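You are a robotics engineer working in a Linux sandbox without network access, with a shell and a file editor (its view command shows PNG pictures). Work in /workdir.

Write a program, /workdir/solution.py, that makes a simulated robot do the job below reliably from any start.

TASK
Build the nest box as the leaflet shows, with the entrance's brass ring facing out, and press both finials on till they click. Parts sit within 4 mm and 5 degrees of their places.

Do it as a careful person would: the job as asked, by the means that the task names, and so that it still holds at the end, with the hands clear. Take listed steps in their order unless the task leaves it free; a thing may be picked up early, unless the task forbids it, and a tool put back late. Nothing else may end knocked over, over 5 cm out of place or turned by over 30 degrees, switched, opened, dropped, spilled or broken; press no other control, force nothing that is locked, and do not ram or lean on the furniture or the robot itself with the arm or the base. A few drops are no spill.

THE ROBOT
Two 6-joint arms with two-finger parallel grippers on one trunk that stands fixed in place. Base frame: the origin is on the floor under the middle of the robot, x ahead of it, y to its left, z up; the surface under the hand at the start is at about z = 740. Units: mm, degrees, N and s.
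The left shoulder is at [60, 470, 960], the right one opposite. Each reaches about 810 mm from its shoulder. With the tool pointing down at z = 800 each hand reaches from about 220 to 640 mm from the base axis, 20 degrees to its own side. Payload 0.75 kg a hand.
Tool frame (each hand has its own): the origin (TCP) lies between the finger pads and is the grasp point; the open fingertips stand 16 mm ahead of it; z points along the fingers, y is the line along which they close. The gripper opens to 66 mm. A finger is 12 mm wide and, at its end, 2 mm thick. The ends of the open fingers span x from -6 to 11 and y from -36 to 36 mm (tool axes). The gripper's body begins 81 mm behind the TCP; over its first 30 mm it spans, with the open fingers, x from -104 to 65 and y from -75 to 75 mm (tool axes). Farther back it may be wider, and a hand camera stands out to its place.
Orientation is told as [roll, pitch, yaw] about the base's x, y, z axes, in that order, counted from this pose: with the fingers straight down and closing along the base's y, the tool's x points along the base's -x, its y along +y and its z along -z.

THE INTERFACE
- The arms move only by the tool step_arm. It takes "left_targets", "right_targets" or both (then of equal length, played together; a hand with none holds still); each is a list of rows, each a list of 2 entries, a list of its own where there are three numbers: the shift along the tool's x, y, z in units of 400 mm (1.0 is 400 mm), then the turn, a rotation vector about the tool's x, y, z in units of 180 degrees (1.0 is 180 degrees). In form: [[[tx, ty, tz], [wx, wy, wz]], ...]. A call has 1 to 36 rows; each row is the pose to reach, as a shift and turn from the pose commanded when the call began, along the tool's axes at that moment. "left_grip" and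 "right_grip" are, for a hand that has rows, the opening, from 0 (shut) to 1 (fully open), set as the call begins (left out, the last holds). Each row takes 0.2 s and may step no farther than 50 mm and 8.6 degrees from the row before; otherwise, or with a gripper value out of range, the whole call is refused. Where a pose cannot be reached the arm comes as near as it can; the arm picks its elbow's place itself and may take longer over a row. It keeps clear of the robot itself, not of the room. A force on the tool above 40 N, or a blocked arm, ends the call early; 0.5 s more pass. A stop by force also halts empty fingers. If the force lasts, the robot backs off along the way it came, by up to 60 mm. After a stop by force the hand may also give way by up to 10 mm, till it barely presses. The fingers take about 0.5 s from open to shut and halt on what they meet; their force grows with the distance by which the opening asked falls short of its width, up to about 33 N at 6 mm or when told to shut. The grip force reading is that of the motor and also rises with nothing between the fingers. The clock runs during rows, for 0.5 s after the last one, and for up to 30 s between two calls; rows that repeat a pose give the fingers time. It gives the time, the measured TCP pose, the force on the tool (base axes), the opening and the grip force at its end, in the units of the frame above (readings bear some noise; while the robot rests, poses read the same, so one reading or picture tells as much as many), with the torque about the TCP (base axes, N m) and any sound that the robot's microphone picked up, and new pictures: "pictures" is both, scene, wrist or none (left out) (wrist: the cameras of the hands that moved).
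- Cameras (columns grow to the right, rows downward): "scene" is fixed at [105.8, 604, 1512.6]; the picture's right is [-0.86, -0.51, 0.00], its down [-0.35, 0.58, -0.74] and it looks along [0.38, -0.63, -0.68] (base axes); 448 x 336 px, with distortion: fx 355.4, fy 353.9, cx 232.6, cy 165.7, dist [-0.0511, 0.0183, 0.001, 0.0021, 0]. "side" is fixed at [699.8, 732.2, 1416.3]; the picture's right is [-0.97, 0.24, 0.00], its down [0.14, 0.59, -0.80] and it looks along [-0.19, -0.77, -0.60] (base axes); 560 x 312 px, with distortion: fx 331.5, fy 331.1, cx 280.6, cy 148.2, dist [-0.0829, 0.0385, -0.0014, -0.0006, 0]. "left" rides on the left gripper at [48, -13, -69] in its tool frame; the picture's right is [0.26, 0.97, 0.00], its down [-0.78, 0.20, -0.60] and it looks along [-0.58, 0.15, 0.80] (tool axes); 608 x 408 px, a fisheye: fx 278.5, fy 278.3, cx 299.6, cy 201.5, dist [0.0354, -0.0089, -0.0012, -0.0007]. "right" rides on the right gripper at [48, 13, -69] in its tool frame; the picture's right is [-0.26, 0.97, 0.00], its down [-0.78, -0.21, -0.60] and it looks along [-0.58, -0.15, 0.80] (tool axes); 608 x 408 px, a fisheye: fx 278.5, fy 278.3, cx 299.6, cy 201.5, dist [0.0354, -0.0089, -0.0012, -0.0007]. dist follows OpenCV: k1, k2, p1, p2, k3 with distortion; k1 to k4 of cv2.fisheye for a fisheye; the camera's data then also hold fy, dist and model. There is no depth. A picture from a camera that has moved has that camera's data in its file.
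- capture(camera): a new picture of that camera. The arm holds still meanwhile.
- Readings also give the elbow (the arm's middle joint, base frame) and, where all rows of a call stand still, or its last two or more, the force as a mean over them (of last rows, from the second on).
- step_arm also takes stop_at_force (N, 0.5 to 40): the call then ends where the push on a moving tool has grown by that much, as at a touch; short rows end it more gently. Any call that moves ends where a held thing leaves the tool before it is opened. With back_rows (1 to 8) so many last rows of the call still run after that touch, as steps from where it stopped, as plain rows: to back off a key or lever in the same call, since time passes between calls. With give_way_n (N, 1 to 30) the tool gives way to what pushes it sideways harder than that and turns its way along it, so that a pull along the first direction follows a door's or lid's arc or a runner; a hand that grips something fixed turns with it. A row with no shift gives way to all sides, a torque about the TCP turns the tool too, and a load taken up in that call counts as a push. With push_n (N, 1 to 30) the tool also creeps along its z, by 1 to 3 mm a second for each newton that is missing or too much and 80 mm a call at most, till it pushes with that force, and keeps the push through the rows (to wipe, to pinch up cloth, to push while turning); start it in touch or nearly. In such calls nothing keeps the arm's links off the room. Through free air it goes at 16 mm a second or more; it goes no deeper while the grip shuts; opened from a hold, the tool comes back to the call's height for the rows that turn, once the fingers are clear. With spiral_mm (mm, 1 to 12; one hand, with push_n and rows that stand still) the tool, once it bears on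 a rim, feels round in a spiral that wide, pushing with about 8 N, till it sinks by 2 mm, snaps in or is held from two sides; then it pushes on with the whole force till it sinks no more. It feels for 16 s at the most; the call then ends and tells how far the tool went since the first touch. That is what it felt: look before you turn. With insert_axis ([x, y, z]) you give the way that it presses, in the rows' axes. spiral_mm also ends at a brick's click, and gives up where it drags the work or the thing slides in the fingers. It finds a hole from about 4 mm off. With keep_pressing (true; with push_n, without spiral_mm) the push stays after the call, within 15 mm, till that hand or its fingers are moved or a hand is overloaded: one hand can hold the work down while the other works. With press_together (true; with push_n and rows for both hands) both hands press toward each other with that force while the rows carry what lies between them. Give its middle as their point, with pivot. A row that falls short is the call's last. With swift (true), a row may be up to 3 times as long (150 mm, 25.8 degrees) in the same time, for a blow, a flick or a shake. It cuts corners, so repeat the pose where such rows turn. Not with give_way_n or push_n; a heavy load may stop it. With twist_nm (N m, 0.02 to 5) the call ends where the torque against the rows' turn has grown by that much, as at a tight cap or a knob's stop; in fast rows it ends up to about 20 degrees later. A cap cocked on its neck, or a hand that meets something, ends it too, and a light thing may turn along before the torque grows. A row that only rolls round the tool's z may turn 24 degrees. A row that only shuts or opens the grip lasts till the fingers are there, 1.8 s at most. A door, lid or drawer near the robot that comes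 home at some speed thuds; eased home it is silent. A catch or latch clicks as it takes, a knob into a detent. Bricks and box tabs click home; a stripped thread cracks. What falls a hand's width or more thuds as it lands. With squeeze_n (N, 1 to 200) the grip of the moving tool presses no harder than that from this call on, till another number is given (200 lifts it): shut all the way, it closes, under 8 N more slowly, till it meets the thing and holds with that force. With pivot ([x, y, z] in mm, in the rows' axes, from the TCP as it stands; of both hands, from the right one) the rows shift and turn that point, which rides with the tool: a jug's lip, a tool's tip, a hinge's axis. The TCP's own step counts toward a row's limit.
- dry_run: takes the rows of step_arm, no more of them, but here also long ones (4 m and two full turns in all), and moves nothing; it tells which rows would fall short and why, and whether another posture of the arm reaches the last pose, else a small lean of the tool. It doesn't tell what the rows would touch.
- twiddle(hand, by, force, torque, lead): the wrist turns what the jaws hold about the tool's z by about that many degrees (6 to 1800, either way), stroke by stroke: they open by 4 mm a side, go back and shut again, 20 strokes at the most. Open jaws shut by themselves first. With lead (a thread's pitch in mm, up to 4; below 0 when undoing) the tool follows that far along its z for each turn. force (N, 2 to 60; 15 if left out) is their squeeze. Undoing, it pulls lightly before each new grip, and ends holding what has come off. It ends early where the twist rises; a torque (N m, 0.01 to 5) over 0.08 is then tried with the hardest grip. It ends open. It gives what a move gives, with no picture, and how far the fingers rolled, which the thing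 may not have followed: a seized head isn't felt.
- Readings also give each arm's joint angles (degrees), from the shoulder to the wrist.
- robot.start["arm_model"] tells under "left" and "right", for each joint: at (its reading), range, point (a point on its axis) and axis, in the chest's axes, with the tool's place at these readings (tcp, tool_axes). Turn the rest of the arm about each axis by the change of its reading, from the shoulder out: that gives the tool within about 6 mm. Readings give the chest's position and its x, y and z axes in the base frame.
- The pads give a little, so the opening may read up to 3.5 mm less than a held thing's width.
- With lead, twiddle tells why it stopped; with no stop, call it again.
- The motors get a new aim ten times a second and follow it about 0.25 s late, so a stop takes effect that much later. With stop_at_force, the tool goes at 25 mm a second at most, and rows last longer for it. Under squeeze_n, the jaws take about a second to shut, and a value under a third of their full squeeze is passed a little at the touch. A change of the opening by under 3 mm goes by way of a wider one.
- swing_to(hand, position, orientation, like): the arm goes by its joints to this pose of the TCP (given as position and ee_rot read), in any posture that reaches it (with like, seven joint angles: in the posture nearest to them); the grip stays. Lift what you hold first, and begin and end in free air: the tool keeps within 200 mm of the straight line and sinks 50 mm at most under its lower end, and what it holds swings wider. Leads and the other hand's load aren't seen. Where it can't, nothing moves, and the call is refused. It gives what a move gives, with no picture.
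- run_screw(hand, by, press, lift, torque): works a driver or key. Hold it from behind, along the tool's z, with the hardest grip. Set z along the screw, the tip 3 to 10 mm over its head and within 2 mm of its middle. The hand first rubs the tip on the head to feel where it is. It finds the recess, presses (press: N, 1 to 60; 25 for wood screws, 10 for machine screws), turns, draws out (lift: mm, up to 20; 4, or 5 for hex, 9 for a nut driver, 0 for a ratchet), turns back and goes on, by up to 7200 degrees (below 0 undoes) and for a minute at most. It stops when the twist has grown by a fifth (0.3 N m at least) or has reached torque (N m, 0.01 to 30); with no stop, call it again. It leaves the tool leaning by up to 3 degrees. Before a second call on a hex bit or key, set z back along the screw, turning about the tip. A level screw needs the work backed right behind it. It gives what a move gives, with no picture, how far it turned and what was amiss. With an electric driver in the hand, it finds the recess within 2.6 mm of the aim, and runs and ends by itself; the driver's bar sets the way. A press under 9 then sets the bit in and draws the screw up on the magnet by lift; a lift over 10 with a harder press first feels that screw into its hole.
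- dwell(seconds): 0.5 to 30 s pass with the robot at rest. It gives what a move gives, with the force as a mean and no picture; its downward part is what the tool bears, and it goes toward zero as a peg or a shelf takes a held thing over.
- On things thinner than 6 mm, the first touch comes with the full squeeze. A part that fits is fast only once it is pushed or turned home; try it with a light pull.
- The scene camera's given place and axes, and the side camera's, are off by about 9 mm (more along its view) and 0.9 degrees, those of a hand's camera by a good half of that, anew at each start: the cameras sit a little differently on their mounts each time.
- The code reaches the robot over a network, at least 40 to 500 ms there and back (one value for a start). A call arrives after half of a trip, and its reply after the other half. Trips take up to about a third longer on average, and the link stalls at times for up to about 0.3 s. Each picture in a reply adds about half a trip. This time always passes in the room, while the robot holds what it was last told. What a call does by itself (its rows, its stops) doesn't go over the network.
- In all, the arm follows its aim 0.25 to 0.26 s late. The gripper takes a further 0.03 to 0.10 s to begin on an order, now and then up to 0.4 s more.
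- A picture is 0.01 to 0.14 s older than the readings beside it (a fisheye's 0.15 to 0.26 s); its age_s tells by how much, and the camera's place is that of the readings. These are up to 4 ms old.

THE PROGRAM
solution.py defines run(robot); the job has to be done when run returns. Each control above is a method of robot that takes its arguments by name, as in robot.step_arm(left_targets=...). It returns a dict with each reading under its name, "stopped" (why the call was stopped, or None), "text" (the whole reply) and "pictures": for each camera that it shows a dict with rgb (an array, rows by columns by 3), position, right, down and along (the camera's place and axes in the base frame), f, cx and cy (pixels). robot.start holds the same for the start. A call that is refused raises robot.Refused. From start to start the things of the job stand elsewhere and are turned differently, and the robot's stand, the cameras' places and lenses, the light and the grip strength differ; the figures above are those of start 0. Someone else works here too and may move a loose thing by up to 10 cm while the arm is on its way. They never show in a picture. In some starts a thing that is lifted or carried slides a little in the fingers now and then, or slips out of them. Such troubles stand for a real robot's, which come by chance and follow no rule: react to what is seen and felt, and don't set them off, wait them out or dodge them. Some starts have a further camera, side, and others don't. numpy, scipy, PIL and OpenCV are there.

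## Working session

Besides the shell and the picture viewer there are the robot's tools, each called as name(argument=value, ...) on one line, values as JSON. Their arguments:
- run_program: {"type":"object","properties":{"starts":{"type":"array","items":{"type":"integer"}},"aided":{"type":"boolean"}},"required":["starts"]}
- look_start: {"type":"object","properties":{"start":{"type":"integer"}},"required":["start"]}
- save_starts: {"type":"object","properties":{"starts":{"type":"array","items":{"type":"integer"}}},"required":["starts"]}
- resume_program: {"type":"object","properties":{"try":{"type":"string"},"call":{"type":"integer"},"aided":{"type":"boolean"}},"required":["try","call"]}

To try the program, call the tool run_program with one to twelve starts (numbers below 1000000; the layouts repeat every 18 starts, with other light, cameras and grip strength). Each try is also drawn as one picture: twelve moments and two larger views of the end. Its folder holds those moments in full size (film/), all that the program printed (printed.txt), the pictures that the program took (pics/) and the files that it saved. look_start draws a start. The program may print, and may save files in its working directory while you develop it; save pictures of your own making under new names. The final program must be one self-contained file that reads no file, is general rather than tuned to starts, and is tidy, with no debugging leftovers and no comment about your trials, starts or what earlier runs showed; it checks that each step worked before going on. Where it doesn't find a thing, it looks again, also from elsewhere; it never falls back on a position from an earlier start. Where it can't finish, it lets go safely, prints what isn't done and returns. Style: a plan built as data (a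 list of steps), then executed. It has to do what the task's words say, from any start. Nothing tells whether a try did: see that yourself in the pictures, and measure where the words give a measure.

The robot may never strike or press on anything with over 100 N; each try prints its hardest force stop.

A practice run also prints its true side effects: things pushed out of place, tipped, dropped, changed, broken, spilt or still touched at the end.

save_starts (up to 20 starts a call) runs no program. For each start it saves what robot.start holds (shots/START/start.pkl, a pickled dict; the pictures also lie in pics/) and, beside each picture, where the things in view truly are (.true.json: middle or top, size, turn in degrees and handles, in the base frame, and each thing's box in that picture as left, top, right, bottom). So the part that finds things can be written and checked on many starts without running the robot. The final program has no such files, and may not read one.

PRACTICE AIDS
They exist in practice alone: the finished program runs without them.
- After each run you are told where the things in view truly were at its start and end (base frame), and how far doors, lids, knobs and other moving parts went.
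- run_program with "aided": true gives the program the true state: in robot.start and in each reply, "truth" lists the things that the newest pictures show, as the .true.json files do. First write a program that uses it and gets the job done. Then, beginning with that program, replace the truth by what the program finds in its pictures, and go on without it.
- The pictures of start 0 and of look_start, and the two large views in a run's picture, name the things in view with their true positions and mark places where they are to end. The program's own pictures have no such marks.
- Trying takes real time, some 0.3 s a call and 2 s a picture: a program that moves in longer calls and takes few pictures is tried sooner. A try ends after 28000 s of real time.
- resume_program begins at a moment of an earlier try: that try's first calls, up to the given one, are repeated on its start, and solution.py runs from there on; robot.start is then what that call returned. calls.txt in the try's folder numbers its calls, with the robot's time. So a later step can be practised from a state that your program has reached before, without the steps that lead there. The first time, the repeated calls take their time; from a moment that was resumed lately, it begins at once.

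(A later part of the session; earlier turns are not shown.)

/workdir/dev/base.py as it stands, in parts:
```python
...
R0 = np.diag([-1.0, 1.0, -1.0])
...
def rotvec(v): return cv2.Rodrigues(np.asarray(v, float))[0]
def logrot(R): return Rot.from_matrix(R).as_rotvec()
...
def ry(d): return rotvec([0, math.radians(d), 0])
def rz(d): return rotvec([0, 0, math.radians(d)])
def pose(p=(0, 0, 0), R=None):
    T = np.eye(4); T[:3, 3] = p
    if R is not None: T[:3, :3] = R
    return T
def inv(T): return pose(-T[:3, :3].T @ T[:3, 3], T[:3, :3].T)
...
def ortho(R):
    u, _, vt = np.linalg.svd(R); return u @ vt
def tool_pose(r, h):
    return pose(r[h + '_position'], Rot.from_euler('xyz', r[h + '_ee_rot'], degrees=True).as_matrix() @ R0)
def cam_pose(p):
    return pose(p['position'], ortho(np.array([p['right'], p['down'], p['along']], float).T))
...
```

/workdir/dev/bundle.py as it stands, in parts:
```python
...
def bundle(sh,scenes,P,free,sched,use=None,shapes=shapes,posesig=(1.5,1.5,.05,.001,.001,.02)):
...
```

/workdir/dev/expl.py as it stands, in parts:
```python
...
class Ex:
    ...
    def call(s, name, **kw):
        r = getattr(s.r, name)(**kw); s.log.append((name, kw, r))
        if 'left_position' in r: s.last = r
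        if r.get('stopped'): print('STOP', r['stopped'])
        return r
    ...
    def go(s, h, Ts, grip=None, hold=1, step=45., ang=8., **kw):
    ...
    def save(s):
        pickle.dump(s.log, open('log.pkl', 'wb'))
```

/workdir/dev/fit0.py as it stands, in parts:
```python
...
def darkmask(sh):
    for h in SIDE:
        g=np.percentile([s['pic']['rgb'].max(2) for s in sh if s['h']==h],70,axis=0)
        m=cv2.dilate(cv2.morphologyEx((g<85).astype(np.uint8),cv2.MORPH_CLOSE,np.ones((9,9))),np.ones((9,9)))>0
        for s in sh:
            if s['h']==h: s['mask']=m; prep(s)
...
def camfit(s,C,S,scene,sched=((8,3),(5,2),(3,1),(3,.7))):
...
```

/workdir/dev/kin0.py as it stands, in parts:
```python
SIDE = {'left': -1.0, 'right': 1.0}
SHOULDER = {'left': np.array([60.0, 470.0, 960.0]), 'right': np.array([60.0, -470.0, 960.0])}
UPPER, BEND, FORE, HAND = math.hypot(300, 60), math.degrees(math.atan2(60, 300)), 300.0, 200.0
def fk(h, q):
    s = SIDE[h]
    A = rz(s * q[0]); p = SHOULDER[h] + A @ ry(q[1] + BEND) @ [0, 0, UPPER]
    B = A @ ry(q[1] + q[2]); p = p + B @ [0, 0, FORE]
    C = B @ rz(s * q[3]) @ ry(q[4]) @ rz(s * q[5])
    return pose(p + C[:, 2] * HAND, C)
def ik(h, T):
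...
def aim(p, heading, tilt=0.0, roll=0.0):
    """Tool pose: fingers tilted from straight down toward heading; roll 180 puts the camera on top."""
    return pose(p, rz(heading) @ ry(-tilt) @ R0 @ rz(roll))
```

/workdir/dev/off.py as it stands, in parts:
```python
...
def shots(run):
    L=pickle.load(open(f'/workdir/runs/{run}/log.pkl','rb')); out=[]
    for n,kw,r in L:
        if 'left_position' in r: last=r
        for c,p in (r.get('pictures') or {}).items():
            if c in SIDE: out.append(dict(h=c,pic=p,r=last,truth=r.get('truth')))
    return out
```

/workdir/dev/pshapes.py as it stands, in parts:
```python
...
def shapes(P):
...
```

View /workdir/v/m.png

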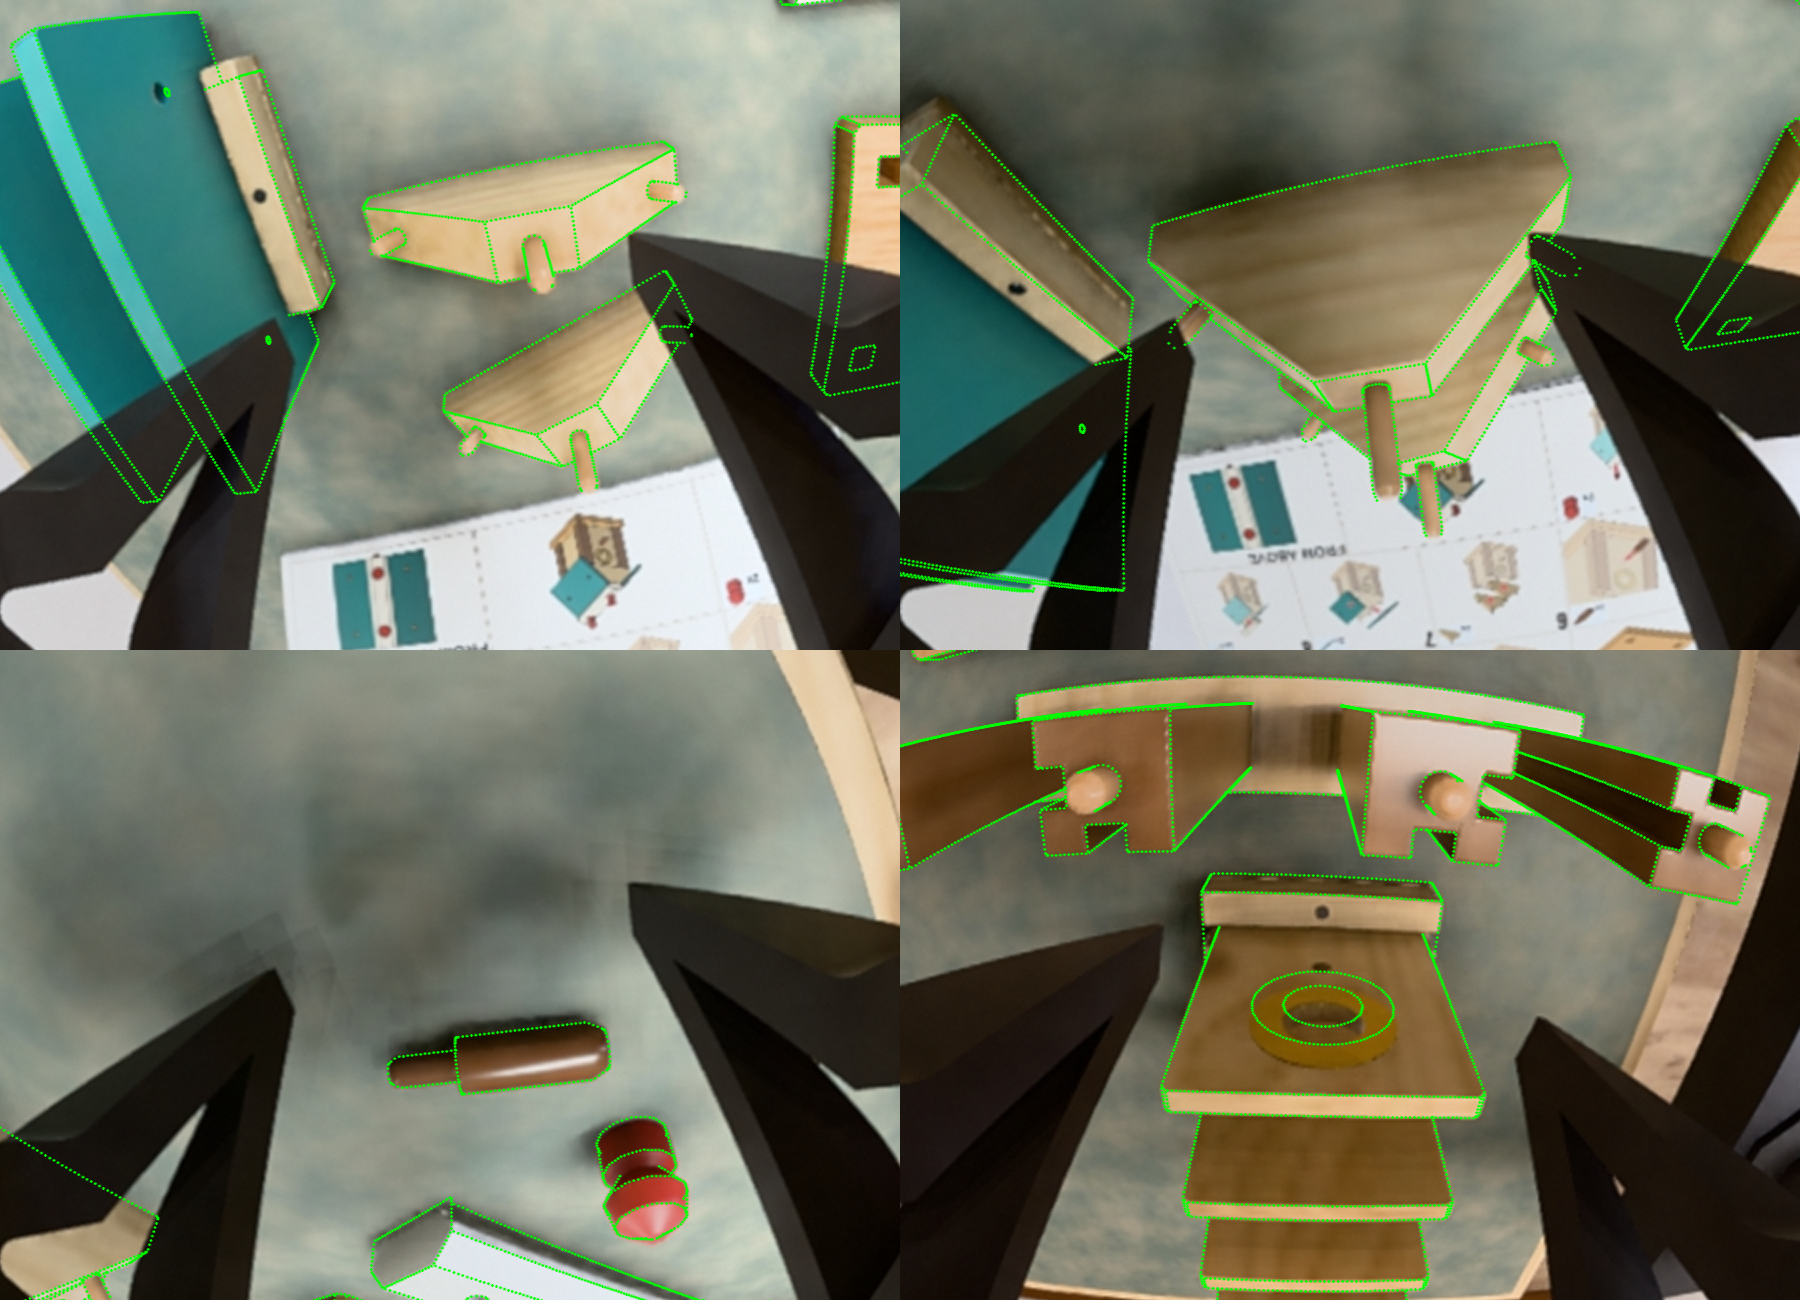

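```bash
cd /workdir/dev; cat > a3.py <<'EOF'
from bundle import *
sh=shots('003_start1'); darkmask(sh)
P,sc,Cs=pickle.load(open('b3.pkl','rb'))
for s,C in zip(sh,Cs): s['C']=C
P.update(ringz=99,ringr=26,holer=14,perchz=58,perchr=4,rhz=47,rhr=4.3,pegh=14,pegt=2.5,gdh=99,gdt=2.5,rrx=60,f2=6,f3=14.5,rbot=8,rbw=15,rsh=13)
for x in sc:
    if x[0]=='roof rack': x[1]=x[1]@pose([-4,0,0])
use=[i for i in range(len(sh)) if i not in (14,16,17,18,19)]
P=bundle(sh,[sc],P,list(P),[(6,2),(5,1.5),(4,1),(3,.7),(3,.7)],use)
S=shapes(P)
for i in (14,16,17,18,19):
    s=sh[i]; s['C'],q,n,H=camfit(s,s['C'],S,sc); print(i,q,n)
pickle.dump((P,sc,[s['C'] for s in sh]),open('b3b.pkl','wb'))
for n,T in sc: print(n,T[:3,3].round(1),Rot.from_matrix(T[:3,:3]).as_euler('xyz',degrees=True).round(2))
for i in use:
    s=sh[i];C=s['C'];C0=cam_pose(s['pic']);T0=tool_pose(s['r'],s['h']); T=C@inv(C0)@T0
    w=np.degrees(logrot(C[:3,:3]@C0[:3,:3].T))
    print(i,s['h'][0],np.array(s['r'][s['h']+'_joint angles'])[[0,1,3,4,5,6]].round(0),(T[:3,3]-T0[:3,3]).round(1),w.round(2),(ik(s['h'],T)-ik(s['h'],T0)).round(2))
EOF
python3 a3.py
```

```text
6 2 {'floor': 0.91, 'post': 0.8, 'wall': 0.84, 'front': 0.86, 'gable': 0.83, 'roof': 0.81, 'ridge': 0.74, 'finial': 0.79, 'perch': 0.71, 'post rack': 0.86, 'wall rack': 0.74, 'roof rack': 0.73}
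5 1.5 {'floor': 0.92, 'post': 0.8, 'wall': 0.84, 'front': 0.87, 'gable': 0.83, 'roof': 0.83, 'ridge': 0.75, 'finial': 0.78, 'perch': 0.72, 'post rack': 0.87, 'wall rack': 0.76, 'roof rack': 0.73}
4 1 {'floor': 0.91, 'post': 0.81, 'wall': 0.84, 'front': 0.87, 'gable': 0.83, 'roof': 0.86, 'ridge': 0.75, 'finial': 0.77, 'perch': 0.72, 'post rack': 0.86, 'wall rack': 0.76, 'roof rack': 0.72}
3 0.7 {'floor': 0.91, 'post': 0.8, 'wall': 0.84, 'front': 0.87, 'gable': 0.83, 'roof': 0.85, 'ridge': 0.74, 'finial': 0.77, 'perch': 0.72, 'post rack': 0.86, 'wall rack': 0.76, 'roof rack': 0.72}
3 0.7 {'floor': 0.91, 'post': 0.8, 'wall': 0.84, 'front': 0.87, 'gable': 0.83, 'roof': 0.85, 'ridge': 0.74, 'finial': 0.77, 'perch': 0.72, 'post rack': 0.86, 'wall rack': 0.76, 'roof rack': 0.73}
pitch=55.96(0.0) mort=7.96(0.0) fch=3.97(0.1) ptop=142.12(0.1) gw=4.25(0.0) gd=6.02(0.1) dr=3.91(0.0) dh=9.48(0.4) dtip=2.16(0.3) ww=47.38(0.1) wh=139.36(0.2) wt=4.10(0.0) wch=1.54(0.2) ringz=102.39(0.2) ringr=25.31(0.1) holer=13.45(0.1) perchz=60.49(0.3) perchr=3.63(0.2) gh0=15.88(0.1) gh1=71.02(0.1) gtw=15.05(0.1) gdr=3.84(0.1) gdh=100.13(1.3) gdt=2.87(0.6) pegs=22.80(0.1) pegh=15.84(0.7) pegr=3.80(0.1) pegt=1.39(0.7) rhy=55.63(1.8) rhz=50.31(1.8) rhr=0.19(1.8) rtw=14.09(0.1) rsh=12.75(0.1) rbot=9.09(0.1) rbw=12.90(0.6) rhole=3.87(0.1) rhx=55.94(0.1) f0=10.61(0.1) f1=11.52(0.2) f2=6.00(1.8) f3=13.70(0.5) f4=11.70(0.1) f5=20.68(0.2) f6=9.87(0.1) f7=27.89(0.1) f8=33.00(1.8) pc1=6.58(0.1) pc2=16.36(0.2) pc3=46.23(0.5) pc4=3.63(0.1) pc5=4.49(0.2) prx=125.20(0.1) pry=25.24(0.0) prz=19.75(0.1) wrx=55.01(0.1) wry=96.27(0.3) wrz=28.04(0.2) rrx=60.04(0.1) rry=46.88(0.1) rrz=28.33(0.1)
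14 0.43832020997375326 381
16 0.847953216374269 171
17 0.7261146496815286 157
18 0.8575498575498576 351
19 0.9 140
front [409.9 354.7 747.6] [-0.1   0.04 -0.01]
post [327.5 264.7 758. ] [  0.06  -0.03 -90.3 ]
post [392.6 264.8 758. ] [-0.12 -0.02 90.06]
post [457.5 264.8 758. ] [ 0.05 -0.08 -0.3 ]
post [522.8 264.7 758. ] [  0.14   0.03 -89.26]
floor [529.9 130.4 740. ] [  0.13   0.03 -89.26]
gable [ 471.2 -112.7  740. ] [  0.07  -0.05 -88.98]
gable [ 563.8 -104.7  740. ] [  0.06  -0.01 -66.2 ]
wall [410.3 405.3 747.5] [ 0.13 -0.03  0.05]
wall [410.4 455.7 747.5] [ 0.17 -0.05 -0.18]
wall [410.4 506.7 747.5] [0.53 0.   0.12]
finial [290.  27. 740.] [ 0.01 -0.   -0.04]
roof [ 439.6 -285.5  748. ] [-0.18  0.05 -0.11]
roof [ 439.8 -235.5  748. ] [-0.16  0.   -0.03]
perch [303.6 -35.7 746.9] [  0.    -0.01 -31.85]
ridge [360.9 105.4 740.1] [-0.03 -0.06 98.18]
post rack [425.1 264.7 739.9] [ 0.02  0.06 -0.02]
wall rack [410.2 430.3 740. ] [-0.01 -0.06 -0.04]
roof rack [ 439.6 -260.3  740. ] [0.08 0.   0.01]
0 r [55. 33. 56.  0. 92. 55.] [ 4.2 -3.5  5.6] [-2.91 -1.14  1.81] [ 0.42  1.52 -3.6  -2.64  3.8  -1.57]
1 l [40.  3. 94.  0. 84. 39.] [-3.1  2.1 -4.7] [-0.73  2.32 -0.97] [-1.02  0.3   0.58  1.99  0.5  -2.24]
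2 r [61. 40. 78. -0. 60. 32.] [ 4.9 -1.5  5.6] [-2.46 -1.42  2.61] [ 0.39  0.56 -2.24 -2.69  3.14 -1.04]
3 r [ 62.  34. 100.  -1.  37.   3.] [ 2.6 -0.7  4.3] [-2.34 -1.13  3.5 ] [ 0.37  0.14 -1.55 -2.45  2.91 -1.55]
4 r [66. 37. 89. -2. 44.  7.] [ 2.8 -0.9  4.5] [-2.39 -1.46  3.2 ] [ 0.38  0.29 -1.75 -2.38  2.99 -1.61]
5 r [60. 29. 82.  0. 71. 29.] [ 4.8 -1.9  4.9] [-2.68 -1.26  2.63] [ 0.45  0.9  -2.45 -2.62  3.22 -1.36]
6 r [50. 29. 87. -9. 57. 54.] [ 2.9 -2.1  6.1] [-3.19 -0.91  2.53] [ 0.59  0.48 -1.97 -2.6   3.18 -1.37]
7 r [ 56.  29. 100. -40.  40.  85.] [2.4 0.5 8.4] [-3.29 -1.44  2.19] [ 0.69 -0.03 -1.31 -1.49  2.94 -2.43]
8 r [42. 33. 67.  0. 79. 42.] [ 3.1 -3.2  5.6] [-3.17 -0.57  2.23] [ 0.58  1.15 -3.01 -2.77  3.54 -1.28]
9 r [ 36.  28.  82.   0.  71. -43.] [ 2.8 -0.4  5.3] [-2.81 -0.25  2.74] [ 0.8   0.99 -2.7  -2.57  3.18 -1.12]
10 r [ 13.  12. 105.  11.  61. -72.] [ 0.5 -0.9  5.1] [-2.47  0.63  3.25] [ 0.94  0.5  -2.11 -2.74  2.93 -0.65]
11 r [  8.  15. 113.  27.  48. -89.] [-1.2  0.5  3.9] [-1.88  0.45  3.89] [ 0.79  0.15 -1.71 -3.06  2.67 -0.37]
12 r [ 17.  12. 100.   1.  68.  17.] [ 2.3 -3.5  6.2] [-2.93  0.6   2.82] [ 0.75  0.65 -2.17 -2.82  2.96 -1.07]
13 r [29. 15. 81.  1. 84. 19.] [ 3.4 -3.8  5.5] [-3.08  0.03  2.16] [ 0.57  1.19 -2.79 -2.67  3.12 -1.38]
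15 r [  31.   14.   89.  -16.   30. -168.] [-4.4  1.2 -0.5] [-3.86 -0.19  1.63] [ 0.97 -0.05 -0.39 -2.49  2.22 -1.13]
20 r [  31.   14.   89.  -17.   30. -167.] [-4.6  1.5 -0.4] [-3.87 -0.2   1.6 ] [ 1.02 -0.06 -0.38 -2.55  2.24 -1.05]
21 r [37.  2. 91.  0. 88. 16.] [ 4.3 -3.5  6.1] [-3.01 -0.41  1.94] [ 0.62  1.19 -2.59 -2.67  2.88 -1.29]
22 l [ 37.   2. 111.   0.  69.  37.] [-3.   2.  -4.5] [-0.72  2.23 -0.43] [-1.07  0.55  0.29  1.98  0.55 -2.25]
23 l [ 35.  13.  94.   0.  72. -10.] [-2.3  3.6 -4.7] [-0.58  1.95 -0.62] [-0.99  0.37  0.43  1.66  0.51 -2.09]
24 l [ 25.  12.  98.   0.  72. -65.] [-1.1  3.2 -4.1] [-0.99  1.5  -0.5 ] [-1.1   0.47  0.22  1.54  0.31 -2.12]
25 l [ 36.  22.  87.   4.  52. -10.] [ 0.4  3.8 -6.1] [-0.17  1.66 -0.52] [-0.96  0.73 -0.15  1.89  0.81 -2.14]
26 l [ 40.  31.  92. -11.  38.  28.] [ 1.1  6.2 -7.3] [0.38 1.75 0.17] [-1.01  0.86 -0.4   1.92  0.88 -2.14]
27 l [40. 23. 83. -8. 58. 24.] [-0.3  4.6 -7.2] [ 0.09  2.07 -0.4 ] [-0.98  0.69 -0.08  1.95  0.81 -2.12]
28 l [ 34.  17.  84.   0.  80. 103.] [-1.3  0.1 -3.8] [-1.38  2.02 -0.98] [-0.94  0.58 -0.08  2.24  0.48 -2.36]
29 l [ 26.  10. 100.   0.  71. 106.] [-1.4 -0.5 -4.2] [-1.59  1.88 -0.55] [-0.97  0.73 -0.12  2.32  0.44 -2.32]
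30 l [ 11. -10. 124.   1.  67.  10.] [-2.4 -0.6 -4.3] [-1.68  1.68 -0.41] [-1.16  0.84  0.09  2.05  0.49 -2.4 ]
31 l [53.  9. 97. -0. 73. 23.] [-2.1  4.6 -5.4] [ 0.06  2.21 -0.65] [-1.04  0.28  0.71  1.79  0.42 -2.2 ]
32 l [56. 27. 99. -0. 54. 26.] [-0.6  6.1 -5.7] [0.38 1.95 0.02] [-1.04  0.56  0.36  1.71  0.5  -2.03]
33 l [56. 17. 82. -0. 83. 26.] [-2.   5.  -5.4] [ 0.12  2.34 -0.92] [-0.99  0.13  0.91  1.8   0.41 -2.18]
```

```bash
cd /workdir/dev; cat > a4.py <<'EOF'
from off import *
from scipy.optimize import least_squares
sh=shots('003_start1'); P,sc,Cs=pickle.load(open('b3b.pkl','rb'))
for h in SIDE:
    Xs=[inv(tool_pose(s['r'],h))@cam_pose(s['pic']) for s in sh if s['h']==h]
    X=pose(np.mean([x[:3,3] for x in Xs],0),ortho(np.mean([x[:3,:3] for x in Xs],0))); print(h,X.round(5),np.std([x[:3,3] for x in Xs],0))
    D=[(ik(h,cam_pose(s['pic'])@inv(X)),C,i) for i,(s,C) in enumerate(zip(sh,Cs)) if s['h']==h and i not in (14,17)]
    def sag(q):
        r2=UPPER*math.sin(math.radians(q[1]+BEND)); r3=FORE*math.sin(math.radians(q[1]+q[2])); T=fk(h,[0,*q[1:]]); z=T[:3,2]*200
        ax=ry(q[1]+q[2]); 
        t5=np.cross(z,[0,0,-1])@ax[:,2]*SIDE[h]; t6=np.cross(z,[0,0,-1])@(ax@rz(SIDE[h]*q[3]))[:,1]
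        return np.array([0,(r2*1.6+r3+.3*z[0])/600,(r3+.3*z[0])/300,t5/200,t6/200,0])
    def model(x,q):
        B=pose(SHOULDER[h])@pose(x[18:21],rotvec(np.radians(x[21:24])))@pose(-SHOULDER[h])
        return B@fk(h,q+x[:6]+x[6:12]*sag(q))@pose(x[12:15],rotvec(np.radians(x[15:18])))@X
    for name,sig in (('off+tool',[3]*6+[1e-3]*6+[10]*3+[1]*3+[1e-3]*6),('+sag',[3]*6+[2]*6+[10]*3+[1]*3+[1e-3]*6),('+base',[3]*6+[2]*6+[10]*3+[1]*3+[3]*3+[.5]*3)):
        def res(x):
            o=[]
            for q,C,i in D:
                M=model(x,q); o+=list((C[:3,3]-M[:3,3])/.5)+list(np.degrees(logrot(C[:3,:3]@M[:3,:3].T))/.15)
            return np.r_[o,x/sig]
        r=least_squares(res,np.zeros(24),x_scale=np.array(sig)); e=r.fun[:-24].reshape(-1,6)*([.5]*3+[.15]*3)
        print(name,r.x.round(2),'rms',np.sqrt((e**2).mean(0)).round(2))
    print(np.c_[[d[2] for d in D],e.round(2)])
EOF
python3 a4.py
```

```text
left [[  0.25615  -0.77591  -0.5765   47.78195]
 [  0.96664   0.20525   0.15325 -12.85896]
 [ -0.00058  -0.59652   0.8026  -69.77166]
 [  0.        0.        0.        1.     ]] [0.26247877 0.15854878 0.13903906]
off+tool [-1.03  0.32 -0.29  1.85  0.97 -1.96  0.   -0.   -0.    0.   -0.    0.    1.93  0.39  4.1  -0.11  0.38  0.22  0.    0.   -0.   -0.   -0.    0.  ] rms [0.6  0.73 0.48 0.1  0.07 0.07]
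+sag [-1.03  0.44  0.05  1.86  1.01 -1.97 -0.   -0.14 -0.4   0.57  0.12  0.    1.95  0.39  4.21 -0.11  0.35  0.22  0.    0.   -0.   -0.   -0.    0.  ] rms [0.59 0.7  0.47 0.1  0.07 0.07]
+base [-0.54  0.26  0.16  2.04  0.96 -1.59 -0.    0.13 -0.1   0.05 -0.01 -0.    1.82  0.02  3.79 -0.11  0.37  0.18  3.85  2.44 -1.02 -0.1  -0.43  0.02] rms [0.21 0.2  0.29 0.03 0.05 0.05]
[[ 1.    0.16  0.19 -0.14  0.    0.03  0.01]
 [22.    0.12 -0.03  0.05  0.02  0.05  0.02]
 [23.   -0.31  0.07 -0.03  0.   -0.04  0.03]
 [24.   -0.32  0.12  0.26 -0.02 -0.03  0.06]
 [25.   -0.07 -0.21 -0.12 -0.05  0.05 -0.01]
 [26.   -0.14 -0.31 -0.16  0.03 -0.04 -0.01]
 [27.   -0.09 -0.22 -0.16  0.05  0.04  0.01]
 [28.    0.07 -0.22  0.79 -0.02 -0.07 -0.17]
 [29.   -0.13 -0.09  0.2   0.03  0.04 -0.03]
 [30.    0.08  0.3   0.1  -0.03  0.1   0.02]
 [31.    0.29  0.21 -0.29 -0.03 -0.02  0.  ]
 [32.    0.05 -0.   -0.3  -0.02 -0.06  0.05]
 [33.    0.42  0.26 -0.22 -0.02  0.01  0.01]]
right [[ -0.25604  -0.77569  -0.57685  47.45471]
 [  0.96667  -0.20578  -0.15234  12.68972]
 [ -0.00053  -0.59663   0.80252 -68.70041]
 [  0.        0.        0.        1.     ]] [0.23698285 0.41488935 0.1493213 ]
off+tool [ 0.69  0.93 -1.24 -2.49  1.84 -1.05  0.   -0.    0.    0.   -0.   -0.   -2.42 -1.64 -6.46  0.2  -0.03 -0.12  0.    0.    0.   -0.    0.    0.  ] rms [0.96 0.66 0.79 0.12 0.12 0.1 ]
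+sag [ 0.69  0.97 -1.41 -2.49  1.85 -1.05 -0.   -0.04  0.18  0.01 -0.06 -0.   -2.35 -1.62 -6.46  0.19 -0.03 -0.12  0.    0.    0.   -0.    0.    0.  ] rms [0.95 0.68 0.77 0.12 0.12 0.1 ]
+base [ 0.58  0.28 -0.81 -2.49  1.67 -1.11  0.    0.07  0.25  0.21 -0.1  -0.   -1.71 -1.37 -7.13  0.17 -0.04 -0.12  1.97  2.39 -0.85 -0.1   0.09  0.02] rms [0.57 0.31 0.66 0.11 0.11 0.1 ]
[[ 0.   -0.24 -0.06  0.31 -0.02 -0.01  0.06]
 [ 2.    0.21  0.47  0.54  0.1  -0.15 -0.37]
 [ 3.    0.1  -0.6  -0.22 -0.    0.08  0.04]
 [ 4.    0.13 -0.21  0.13  0.    0.11  0.05]
 [ 5.   -0.61  0.07 -0.5  -0.04  0.03 -0.04]
 [ 6.   -0.    0.23  0.15 -0.1  -0.07 -0.04]
 [ 7.    0.58 -0.26  0.72 -0.15  0.09 -0.03]
 [ 8.   -0.21  0.4   0.35 -0.09 -0.08 -0.  ]
 [ 9.   -0.22  0.03  0.06 -0.    0.04  0.06]
 [10.   -0.08  0.09  0.39 -0.01  0.04  0.07]
 [11.    0.26  0.13  0.14  0.01 -0.05  0.08]
 [12.   -0.26 -0.16 -0.05 -0.04 -0.12  0.07]
 [13.    0.14 -0.38 -0.3   0.06 -0.02  0.09]
 [15.    1.    0.31  0.16 -0.14  0.08  0.01]
 [16.   -1.35  0.04  0.3   0.11 -0.36 -0.01]
 [18.    0.97 -0.19  0.42 -0.01  0.    0.01]
 [19.   -0.74 -0.43 -2.48  0.34 -0.14 -0.04]
 [20.    0.79  0.6   0.27 -0.14  0.07  0.01]
 [21.   -0.44 -0.01 -0.42  0.08 -0.07  0.04]]
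```

```bash
cd /workdir/dev; cat > e2.py <<'EOF'
def run(robot):
    e = Ex(robot); t0 = time.time()
    def rpy(T): return Rot.from_matrix(T[:3,:3] @ R0).as_euler('xyz', degrees=True).tolist()
    try:
        for h in SIDE:
            print(e.call('dry_run', **{h + '_targets': [[[0, 0, 0], [0, 0, 0]], [[0, 0, 2.0], [0, 0, 0]]]})['text'])
            T = e.cmd[h]; T = pose(T[:3, 3], R0)
            r = e.call('swing_to', hand=h, position=T[:3, 3].tolist(), orientation=rpy(T)); e.cmd[h] = T
            print(r['text'])
        for h in SIDE:
            T = aim((560, 20 * -SIDE[h] + 60, 1000), 30 * SIDE[h], 50)
            T = aim((520, -SIDE[h] * 250, 1020), 30 * SIDE[h], 60)
            e.go(h, T)
            for g in (1, .75, .5, .3, .12, 0):
                e.go(h, T, grip=g, hold=4, pictures='wrist')
            e.go(h, aim((330, -SIDE[h] * 300, 1050), 0, 0), grip=1)
        rng = np.random.default_rng(1)
        for h in SIDE:
            T = aim((400, -SIDE[h] * 80, 1000), 40 * SIDE[h], 20)
            e.go(h, T); q0 = ik(h, T)
            for a in list(np.arange(0, 3.1, .3)) + list(np.arange(3, -1.1, -.25)):
                e.go(h, fk(h, q0 + a * np.array([.3, 1, .7, .5, .5, .5])), hold=0)
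            e.call('dwell', seconds=3); e.call('dwell', seconds=10)
            for i in range(12):
                e.go(h, fk(h, q0 + rng.normal(size=6) * 2), hold=0, step=[45, 4][i % 2], ang=[8, 1][i % 2])
                e.go(h, e.cmd[h], hold=2)
            for i in range(10):
                e.go(h, aim((rng.uniform(300, 420), -SIDE[h] * rng.uniform(50, 350), rng.uniform(960, 1020)), rng.uniform(-10, 70) * SIDE[h], rng.uniform(0, 40)), hold=2)
            e.go(h, aim((330, -SIDE[h] * 300, 1050), 0, 0), grip=1)
        print('real', time.time() - t0, time.strftime('%X'))
    finally:
        e.save()
EOF
cat base.py kin0.py expl.py e2.py > ../solution.py
```

```text
(no output)
```

run_program(starts=[1,3])

```text
start 1: the program ran to its end; ended at 237 s after 153 calls; force stops 0; side effects: none; picture: runs/004_start1/film.png
truly, at the start (base frame, mm): mortised floor board middle [530.0, 131.0, 749.0], turned -89.0 degrees; grooved post middle [327.0, 265.0, 828.0], turned -90.0 degrees; grooved post middle [393.0, 265.0, 828.0], turned 90.0 degrees; grooved post middle [458.0, 265.0, 828.0], turned 0.0 degrees; grooved post middle [522.0, 265.0, 828.0], turned -90.0 degrees; entrance wall middle [410.0, 355.0, 817.0], turned 0.0 degrees; plain wall middle [410.0, 405.0, 817.0], turned 0.0 degrees; plain wall middle [410.0, 455.0, 817.0], turned 0.0 degrees; plain wall middle [410.0, 505.0, 817.0], turned 0.0 degrees; walnut perch middle [296.0, -31.0, 746.0], turned -122.0 degrees; pine gable middle [471.0, -113.0, 791.0], turned -89.0 degrees; pine gable middle [564.0, -104.0, 791.0], turned -66.0 degrees; teal roof board middle [440.0, -235.0, 803.0], turned -3.0 degrees; teal roof board middle [440.0, -285.0, 803.0], turned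 -3.0 degrees; white ridge bar middle [361.0, 106.0, 751.0], turned 98.0 degrees; red finial middle [290.0, 27.0, 756.0], turned 86.0 degrees
truly, at the end (base frame, mm): mortised floor board middle [530.0, 131.0, 749.0], turned -89.0 degrees; grooved post middle [327.0, 265.0, 828.0], turned -90.0 degrees; grooved post middle [393.0, 265.0, 828.0], turned 90.0 degrees; grooved post middle [458.0, 265.0, 828.0], turned 0.0 degrees; grooved post middle [522.0, 265.0, 828.0], turned -90.0 degrees; entrance wall middle [410.0, 355.0, 817.0], turned 0.0 degrees; plain wall middle [410.0, 405.0, 817.0], turned 0.0 degrees; plain wall middle [410.0, 455.0, 817.0], turned 0.0 degrees; plain wall middle [410.0, 505.0, 817.0], turned 0.0 degrees; walnut perch middle [296.0, -31.0, 746.0], turned -122.0 degrees; pine gable middle [471.0, -113.0, 791.0], turned -89.0 degrees; pine gable middle [564.0, -104.0, 791.0], turned -66.0 degrees; teal roof board middle [440.0, -235.0, 803.0], turned -3.0 degrees; teal roof board middle [440.0, -285.0, 803.0], turned -3.0 degrees; white ridge bar middle [361.0, 106.0, 751.0], turned 98.0 degrees; red finial middle [290.0, 27.0, 756.0], turned 86.0 degrees
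48.1, 16.8, 0.0, 99.7, 26.7, -8.3, -56.9] w 66.1
139 right t 206.0 cmd [416.7 -96.8 939.5] err [114.3  90.9  87.6] [ 14.6 -56.6  27.7] F [-8.0, -9.3, 3.7] q [47.7, 28.1, 0.0, 82.5, 82.1, -10.4, -115.2] w 66.1
140 right t 207.2 cmd [416.7 -96.8 939.5] err [115.8  91.6  87.6] [ 14.9 -56.5  27.1] F [-8.9, -9.8, 4.6] q [47.7, 28.3, 0.0, 82.0, 83.2, -10.5, -115.7] w 66.1
141 right t 211.2 cmd [ 413.4  -95.8 1000.2] err [78.9 68.1 39.3] [ 14.  -55.2  27.1] F [10.1, 11.1, -5.6] q [47.1, 19.1, 0.0, 93.9, 54.0, -5.6, -88.3] w 66.1
142 right t 212.4 cmd [ 413.4  -95.8 1000.2] err [78.6 68.2 39.4] [ 13.9 -55.2  27.4] F [9.7, 9.6, -5.5] q [47.1, 19.1, 0.0, 93.9, 53.5, -5.5, -88.1] w 66.1
143 right t 214.5 cmd [ 315.3 -116.8  993.7] err [146.5  45.5 -18.3] [ 14.8 -56.8  26.9] F [2.1, 1.6, 5.9] q [47.2, 23.4, 0.0, 116.4, 9.4, -48.2, -24.0] w 66.1
144 right t 216.6 cmd [ 372.6 -308.4 1003.9] err [201.2  81.3   0.8] [ 14.9 -54.3  26.9] F [0.9, 0.1, -7.3] q [19.6, 14.3, 0.0, 105.1, -78.6, -16.7, 36.7] w 66.1
145 right t 218.6 cmd [ 393.9 -125.4  964.5] err [127.4  73.8  55.8] [ 15.  -56.3  27. ] F [-8.6, -9.1, 3.1] q [38.5, 21.7, 0.0, 92.1, -84.0, -11.6, 22.0] w 66.1
146 right t 221.7 cmd [ 392.9 -208.8  996.7] err [147.1  78.1  23.5] [ 14.7 -54.9  27.2] F [7.6, 6.1, -7.1] q [38.1, 15.5, 0.0, 99.0, 105.2, -8.7, -94.3] w 66.1
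147 right t 223.7 cmd [ 381.  -221.2  969.5] err [166.   86.4  51.9] [ 28.4 -51.7  -0.4] F [-10.3, -7.6, 3.0] q [35.3, 15.7, 0.0, 98.6, 127.5, -3.0, -161.6] w 66.1
148 right t 226.1 cmd [ 361.2  -93.2 1003. ] err [126.7  60.1  75.2] [ 28.6 -51.4  -0.2] F [-8.1, -12.1, -2.6] q [52.9, 18.3, 0.0, 83.2, 124.5, -28.3, -99.8] w 66.1
149 right t 228.0 cmd [ 305.5 -102.5  971.5] err [172.4  88.8  49.3] [ 29.1 -51.7  -0.2] F [1.6, 0.6, 4.9] q [55.1, 23.6, 0.0, 95.6, 59.6, -28.2, -53.7] w 66.1
150 right t 230.2 cmd [ 414.9 -336.2 1007.8] err [151.4  76.7  13. ] [ 28.9 -51.6  -0.4] F [-2.5, 0.5, 4.9] q [14.7, 17.8, 0.0, 117.8, -28.9, -51.5, 7.5] w 66.1
151 right t 233.2 cmd [412.7 -56.8 967.1] err [126.7  59.7 146.2] [ 28.4 -51.4  -0.4] F [-11.4, -14.9, -4.2] q [50.4, 31.4, 0.0, 54.6, 147.0, -38.3, -132.2] w 66.1
152 right t 234.7 cmd [ 371.9 -128.1  975.9] err [151.5  78.6  61. ] [ 27.  -50.   -0.1] F [13.2, 15.4, -0.9] q [47.9, 22.6, 0.0, 82.6, 130.1, -23.7, -107.4] w 66.1
153 right t 236.9 cmd [ 330. -300. 1050.] err [143.7  76.3 -65.1] [ 28.1 -50.3  -0.6] F [11.6, 9.1, -4.7] q [31.8, 0.8, 0.0, 123.0, 60.9, -2.8, -29.9] w 66.1
real 221.94250988960266 18:04:04

start 3: the program ran to its end; ended at 227 s after 153 calls; force stops 0; side effects: none; picture: runs/004_start3/film.png
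truly, at the start (base frame, mm): mortised floor board middle [564.0, 160.0, 749.0], turned -7.0 degrees; grooved post middle [377.0, 315.0, 828.0], turned -90.0 degrees; grooved post middle [443.0, 315.0, 828.0], turned 90.0 degrees; grooved post middle [508.0, 315.0, 828.0], turned 0.0 degrees; grooved post middle [572.0, 315.0, 828.0], turned -90.0 degrees; entrance wall middle [460.0, 405.0, 817.0], turned 0.0 degrees; plain wall middle [460.0, 455.0, 817.0], turned 0.0 degrees; plain wall middle [460.0, 505.0, 817.0], turned 0.0 degrees; plain wall middle [460.0, 555.0, 817.0], turned 0.0 degrees; walnut perch middle [338.0, 176.0, 746.0], turned -114.0 degrees; pine gable middle [447.0, -18.0, 791.0], turned -94.0 degrees; pine gable middle [587.0, -74.0, 791.0], turned -115.0 degrees; teal roof board middle [490.0, -185.0, 803.0], turned -3.0 degrees; teal roof board middle [490.0, -235.0, 803.0], turned -3.0 degrees; white ridge bar middle [359.0, -59.0, 751.0], turned -89.0 degrees; red finial middle [399.0, 127.0, 756.0], turned 102.0 degrees
truly, at the end (base frame, mm): mortised floor board middle [564.0, 160.0, 749.0], turned -7.0 degrees; grooved post middle [377.0, 315.0, 828.0], turned -90.0 degrees; grooved post middle [443.0, 315.0, 828.0], turned 90.0 degrees; grooved post middle [508.0, 315.0, 828.0], turned 0.0 degrees; grooved post middle [572.0, 315.0, 828.0], turned -90.0 degrees; entrance wall middle [460.0, 405.0, 817.0], turned 0.0 degrees; plain wall middle [460.0, 455.0, 817.0], turned 0.0 degrees; plain wall middle [460.0, 505.0, 817.0], turned 0.0 degrees; plain wall middle [460.0, 555.0, 817.0], turned 0.0 degrees; walnut perch middle [338.0, 176.0, 746.0], turned -114.0 degrees; pine gable middle [447.0, -18.0, 791.0], turned -94.0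 degrees; pine gable middle [587.0, -74.0, 791.0], turned -115.0 degrees; teal roof board middle [490.0, -185.0, 803.0], turned -3.0 degrees; teal roof board middle [490.0, -235.0, 803.0], turned -3.0 degrees; white ridge bar middle [359.0, -59.0, 751.0], turned -89.0 degrees; red finial middle [399.0, 127.0, 756.0], turned 102.0 degrees
6.6 cmd [ 395.   -89.2 1011.3] err [ -3.3   9.5 -19.7] [-2.4  2.8 -0.6] F [12.4, 14.8, 0.2] q [50.1, 20.2, 0.0, 77.0, -1.2, 66.8, 13.2] w 66.0
139 right t 197.6 cmd [416.7 -96.8 939.5] err [-7.8  7.2  2.8] [-0.6  1.8 -0.5] F [1.0, 2.2, 5.3] q [49.3, 25.4, 0.0, 77.8, -5.3, 64.9, 12.5] w 66.0
140 right t 198.8 cmd [416.7 -96.8 939.5] err [-7.2  7.   1.4] [-0.7  1.7 -0.5] F [0.4, 1.6, 5.4] q [49.3, 25.5, 0.0, 77.9, -5.4, 64.8, 12.5] w 66.0
141 right t 202.6 cmd [ 413.4  -95.8 1000.2] err [ -5.    6.8 -26.4] [-3.   3.5 -0.9] F [0.0, 1.3, -8.7] q [48.1, 23.1, 0.0, 75.4, -1.3, 67.9, 7.7] w 66.0
142 right t 203.8 cmd [ 413.4  -95.8 1000.2] err [ -4.8   6.8 -25.5] [-3.   3.5 -0.9] F [1.6, 3.3, -8.1] q [48.0, 23.1, 0.0, 75.3, -1.3, 68.0, 7.7] w 66.0
143 right t 205.6 cmd [ 315.3 -116.8  993.7] err [ -4.    8.  -11.7] [-2.5  2.5 -0.8] F [8.3, 15.9, 1.3] q [64.2, 4.9, 0.0, 103.8, -25.5, 53.8, 55.6] w 66.0
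144 right t 207.6 cmd [ 372.6 -308.4 1003.9] err [-10.2   7.1  -9.9] [-1.4  3.4 -0.7] F [0.7, 1.0, -8.1] q [27.8, -6.0, 0.0, 110.0, 2.5, 68.3, -10.3] w 66.0
145 right t 209.6 cmd [ 393.9 -125.4  964.5] err [-8.6  2.2 -3.7] [-1.1  2.1 -1. ] F [-9.3, -10.4, -0.1] q [43.1, 13.5, 0.0, 93.7, 10.8, 55.6, -27.6] w 66.0
146 right t 212.5 cmd [ 392.9 -208.8  996.7] err [ -7.5   7.1 -12.7] [-1.8  3.1 -0. ] F [-1.4, -0.7, -7.7] q [41.8, 12.3, 0.0, 88.8, -5.0, 77.6, 50.0] w 66.0
147 right t 215.5 cmd [ 381.  -221.2  969.5] err [ -7.3   6.2 -11.1] [-1.9  3.2 -0.5] F [13.5, 11.5, 0.7] q [37.5, 10.0, 0.0, 96.9, 3.5, 71.4, -29.2] w 66.0
148 right t 217.9 cmd [ 361.2  -93.2 1003. ] err [-5.9  4.4 -1.5] [-0.9  2.  -0.6] F [-11.6, -16.8, -6.8] q [53.3, 23.7, 0.0, 68.2, -2.5, 86.1, 41.9] w 66.0
149 right t 219.7 cmd [ 305.5 -102.5  971.5] err [ -6.2   7.2 -12.8] [-2.8  2.9 -1. ] F [9.4, 16.1, 0.8] q [60.7, 11.1, 0.0, 96.4, -8.4, 60.7, 31.9] w 66.0
150 right t 221.9 cmd [ 414.9 -336.2 1007.8] err [-5.1  7.4 -7.4] [-1.1  3.1 -0.4] F [13.1, 4.1, -2.1] q [13.8, -10.9, 0.0, 119.2, 21.5, 46.9, -40.4] w 66.0
151 right t 224.3 cmd [412.7 -56.8 967.1] err [-4.2  1.4 -4.6] [-1.1  1.9 -0.4] F [-17.4, -21.6, -6.8] q [50.4, 39.8, 0.0, 48.3, -1.2, 90.7, 31.9] w 66.0
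152 right t 225.7 cmd [ 371.9 -128.1  975.9] err [ -5.7   5.3 -15.3] [-2.4  3.4 -0.2] F [14.0, 16.7, 1.9] q [49.1, 22.7, 0.0, 77.5, -1.3, 80.7, 36.5] w 66.0
153 right t 227.4 cmd [ 330. -300. 1050.] err [-0.4  9.6 -4.2] [-1.5  2.7 -0.8] F [11.7, 9.6, 3.5] q [33.4, -4.6, 0.0, 98.2, 0.3, 89.5, 34.2] w 66.0
real 223.16512608528137 18:04:06
```

```bash
cd /workdir; ls runs; head -30 runs/004_start1/printed.txt | cut -c1-250; tail -qn1 runs/00[45]*/printed.txt
```

```text
002_start2
003_start1
004_start1
004_start3
left hand would fall short: row 2 (row 2: joint 2 at its end (1 is at the shoulder); short by 291.0 mm and 0.0 degrees; no clear posture reaches the last pose from here)
time: 1.0
left_position: [346.6, 233.7, 1017.4]
left_ee_rot: [0.2, 0.4, 0.0]
left_force: [3.4, -3.6, 7.1]
left_wrist_torque: [0.34, 0.28, -0.02]
left_gripper_width: 66.1
left_finger_force: 0.2
left_joint angles: [39.5, 3.1, 0.0, 94.4, 0.1, 83.0, 39.4]
left_elbow: [119.6, 422.1, 1255.1]
right_position: [349.6, -50.7, 984.1]
right_ee_rot: [-0.7, 0.5, 0.1]
right_force: [2.2, 4.3, 2.1]
right_wrist_torque: [-0.24, 0.02, 0.02]
right_gripper_width: 66.2
right_finger_force: 0.1
right_joint angles: [55.3, 32.8, 0.0, 56.5, 0.1, 91.6, 55.2]
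right_elbow: [182.5, -295.0, 1179.4]
chest position: [0.0, 0.1, 960.0]
chest axes: [[1.0, 0.0, 0.0], [0.0, 1.0, 0.0], [0.0, 0.0, 1.0]]
right hand would fall short: row 2 (row 2: joint 2 at its end (1 is at the shoulder); short by 399.0 mm and 0.0 degrees; no clear posture reaches the last pose from here)
time: 1.9
left_position: [346.5, 233.7, 1017.1]
left_ee_rot: [0.2, 0.4, 0.0]
left_force: [3.2, -2.9, 5.3]
left_wrist_torque: [0.36, 0.23, 0.02]
left_gripper_width: 66.1
left_finger_force: 0.1
left_joint angles: [39.5, 3.1, 0.0, 94.5, 0.1, 82.9, 39.4]
left_elbow: [119.6, 422.1, 1255.1]
real 221.94250988960266 18:04:04
real 223.16512608528137 18:04:06
```

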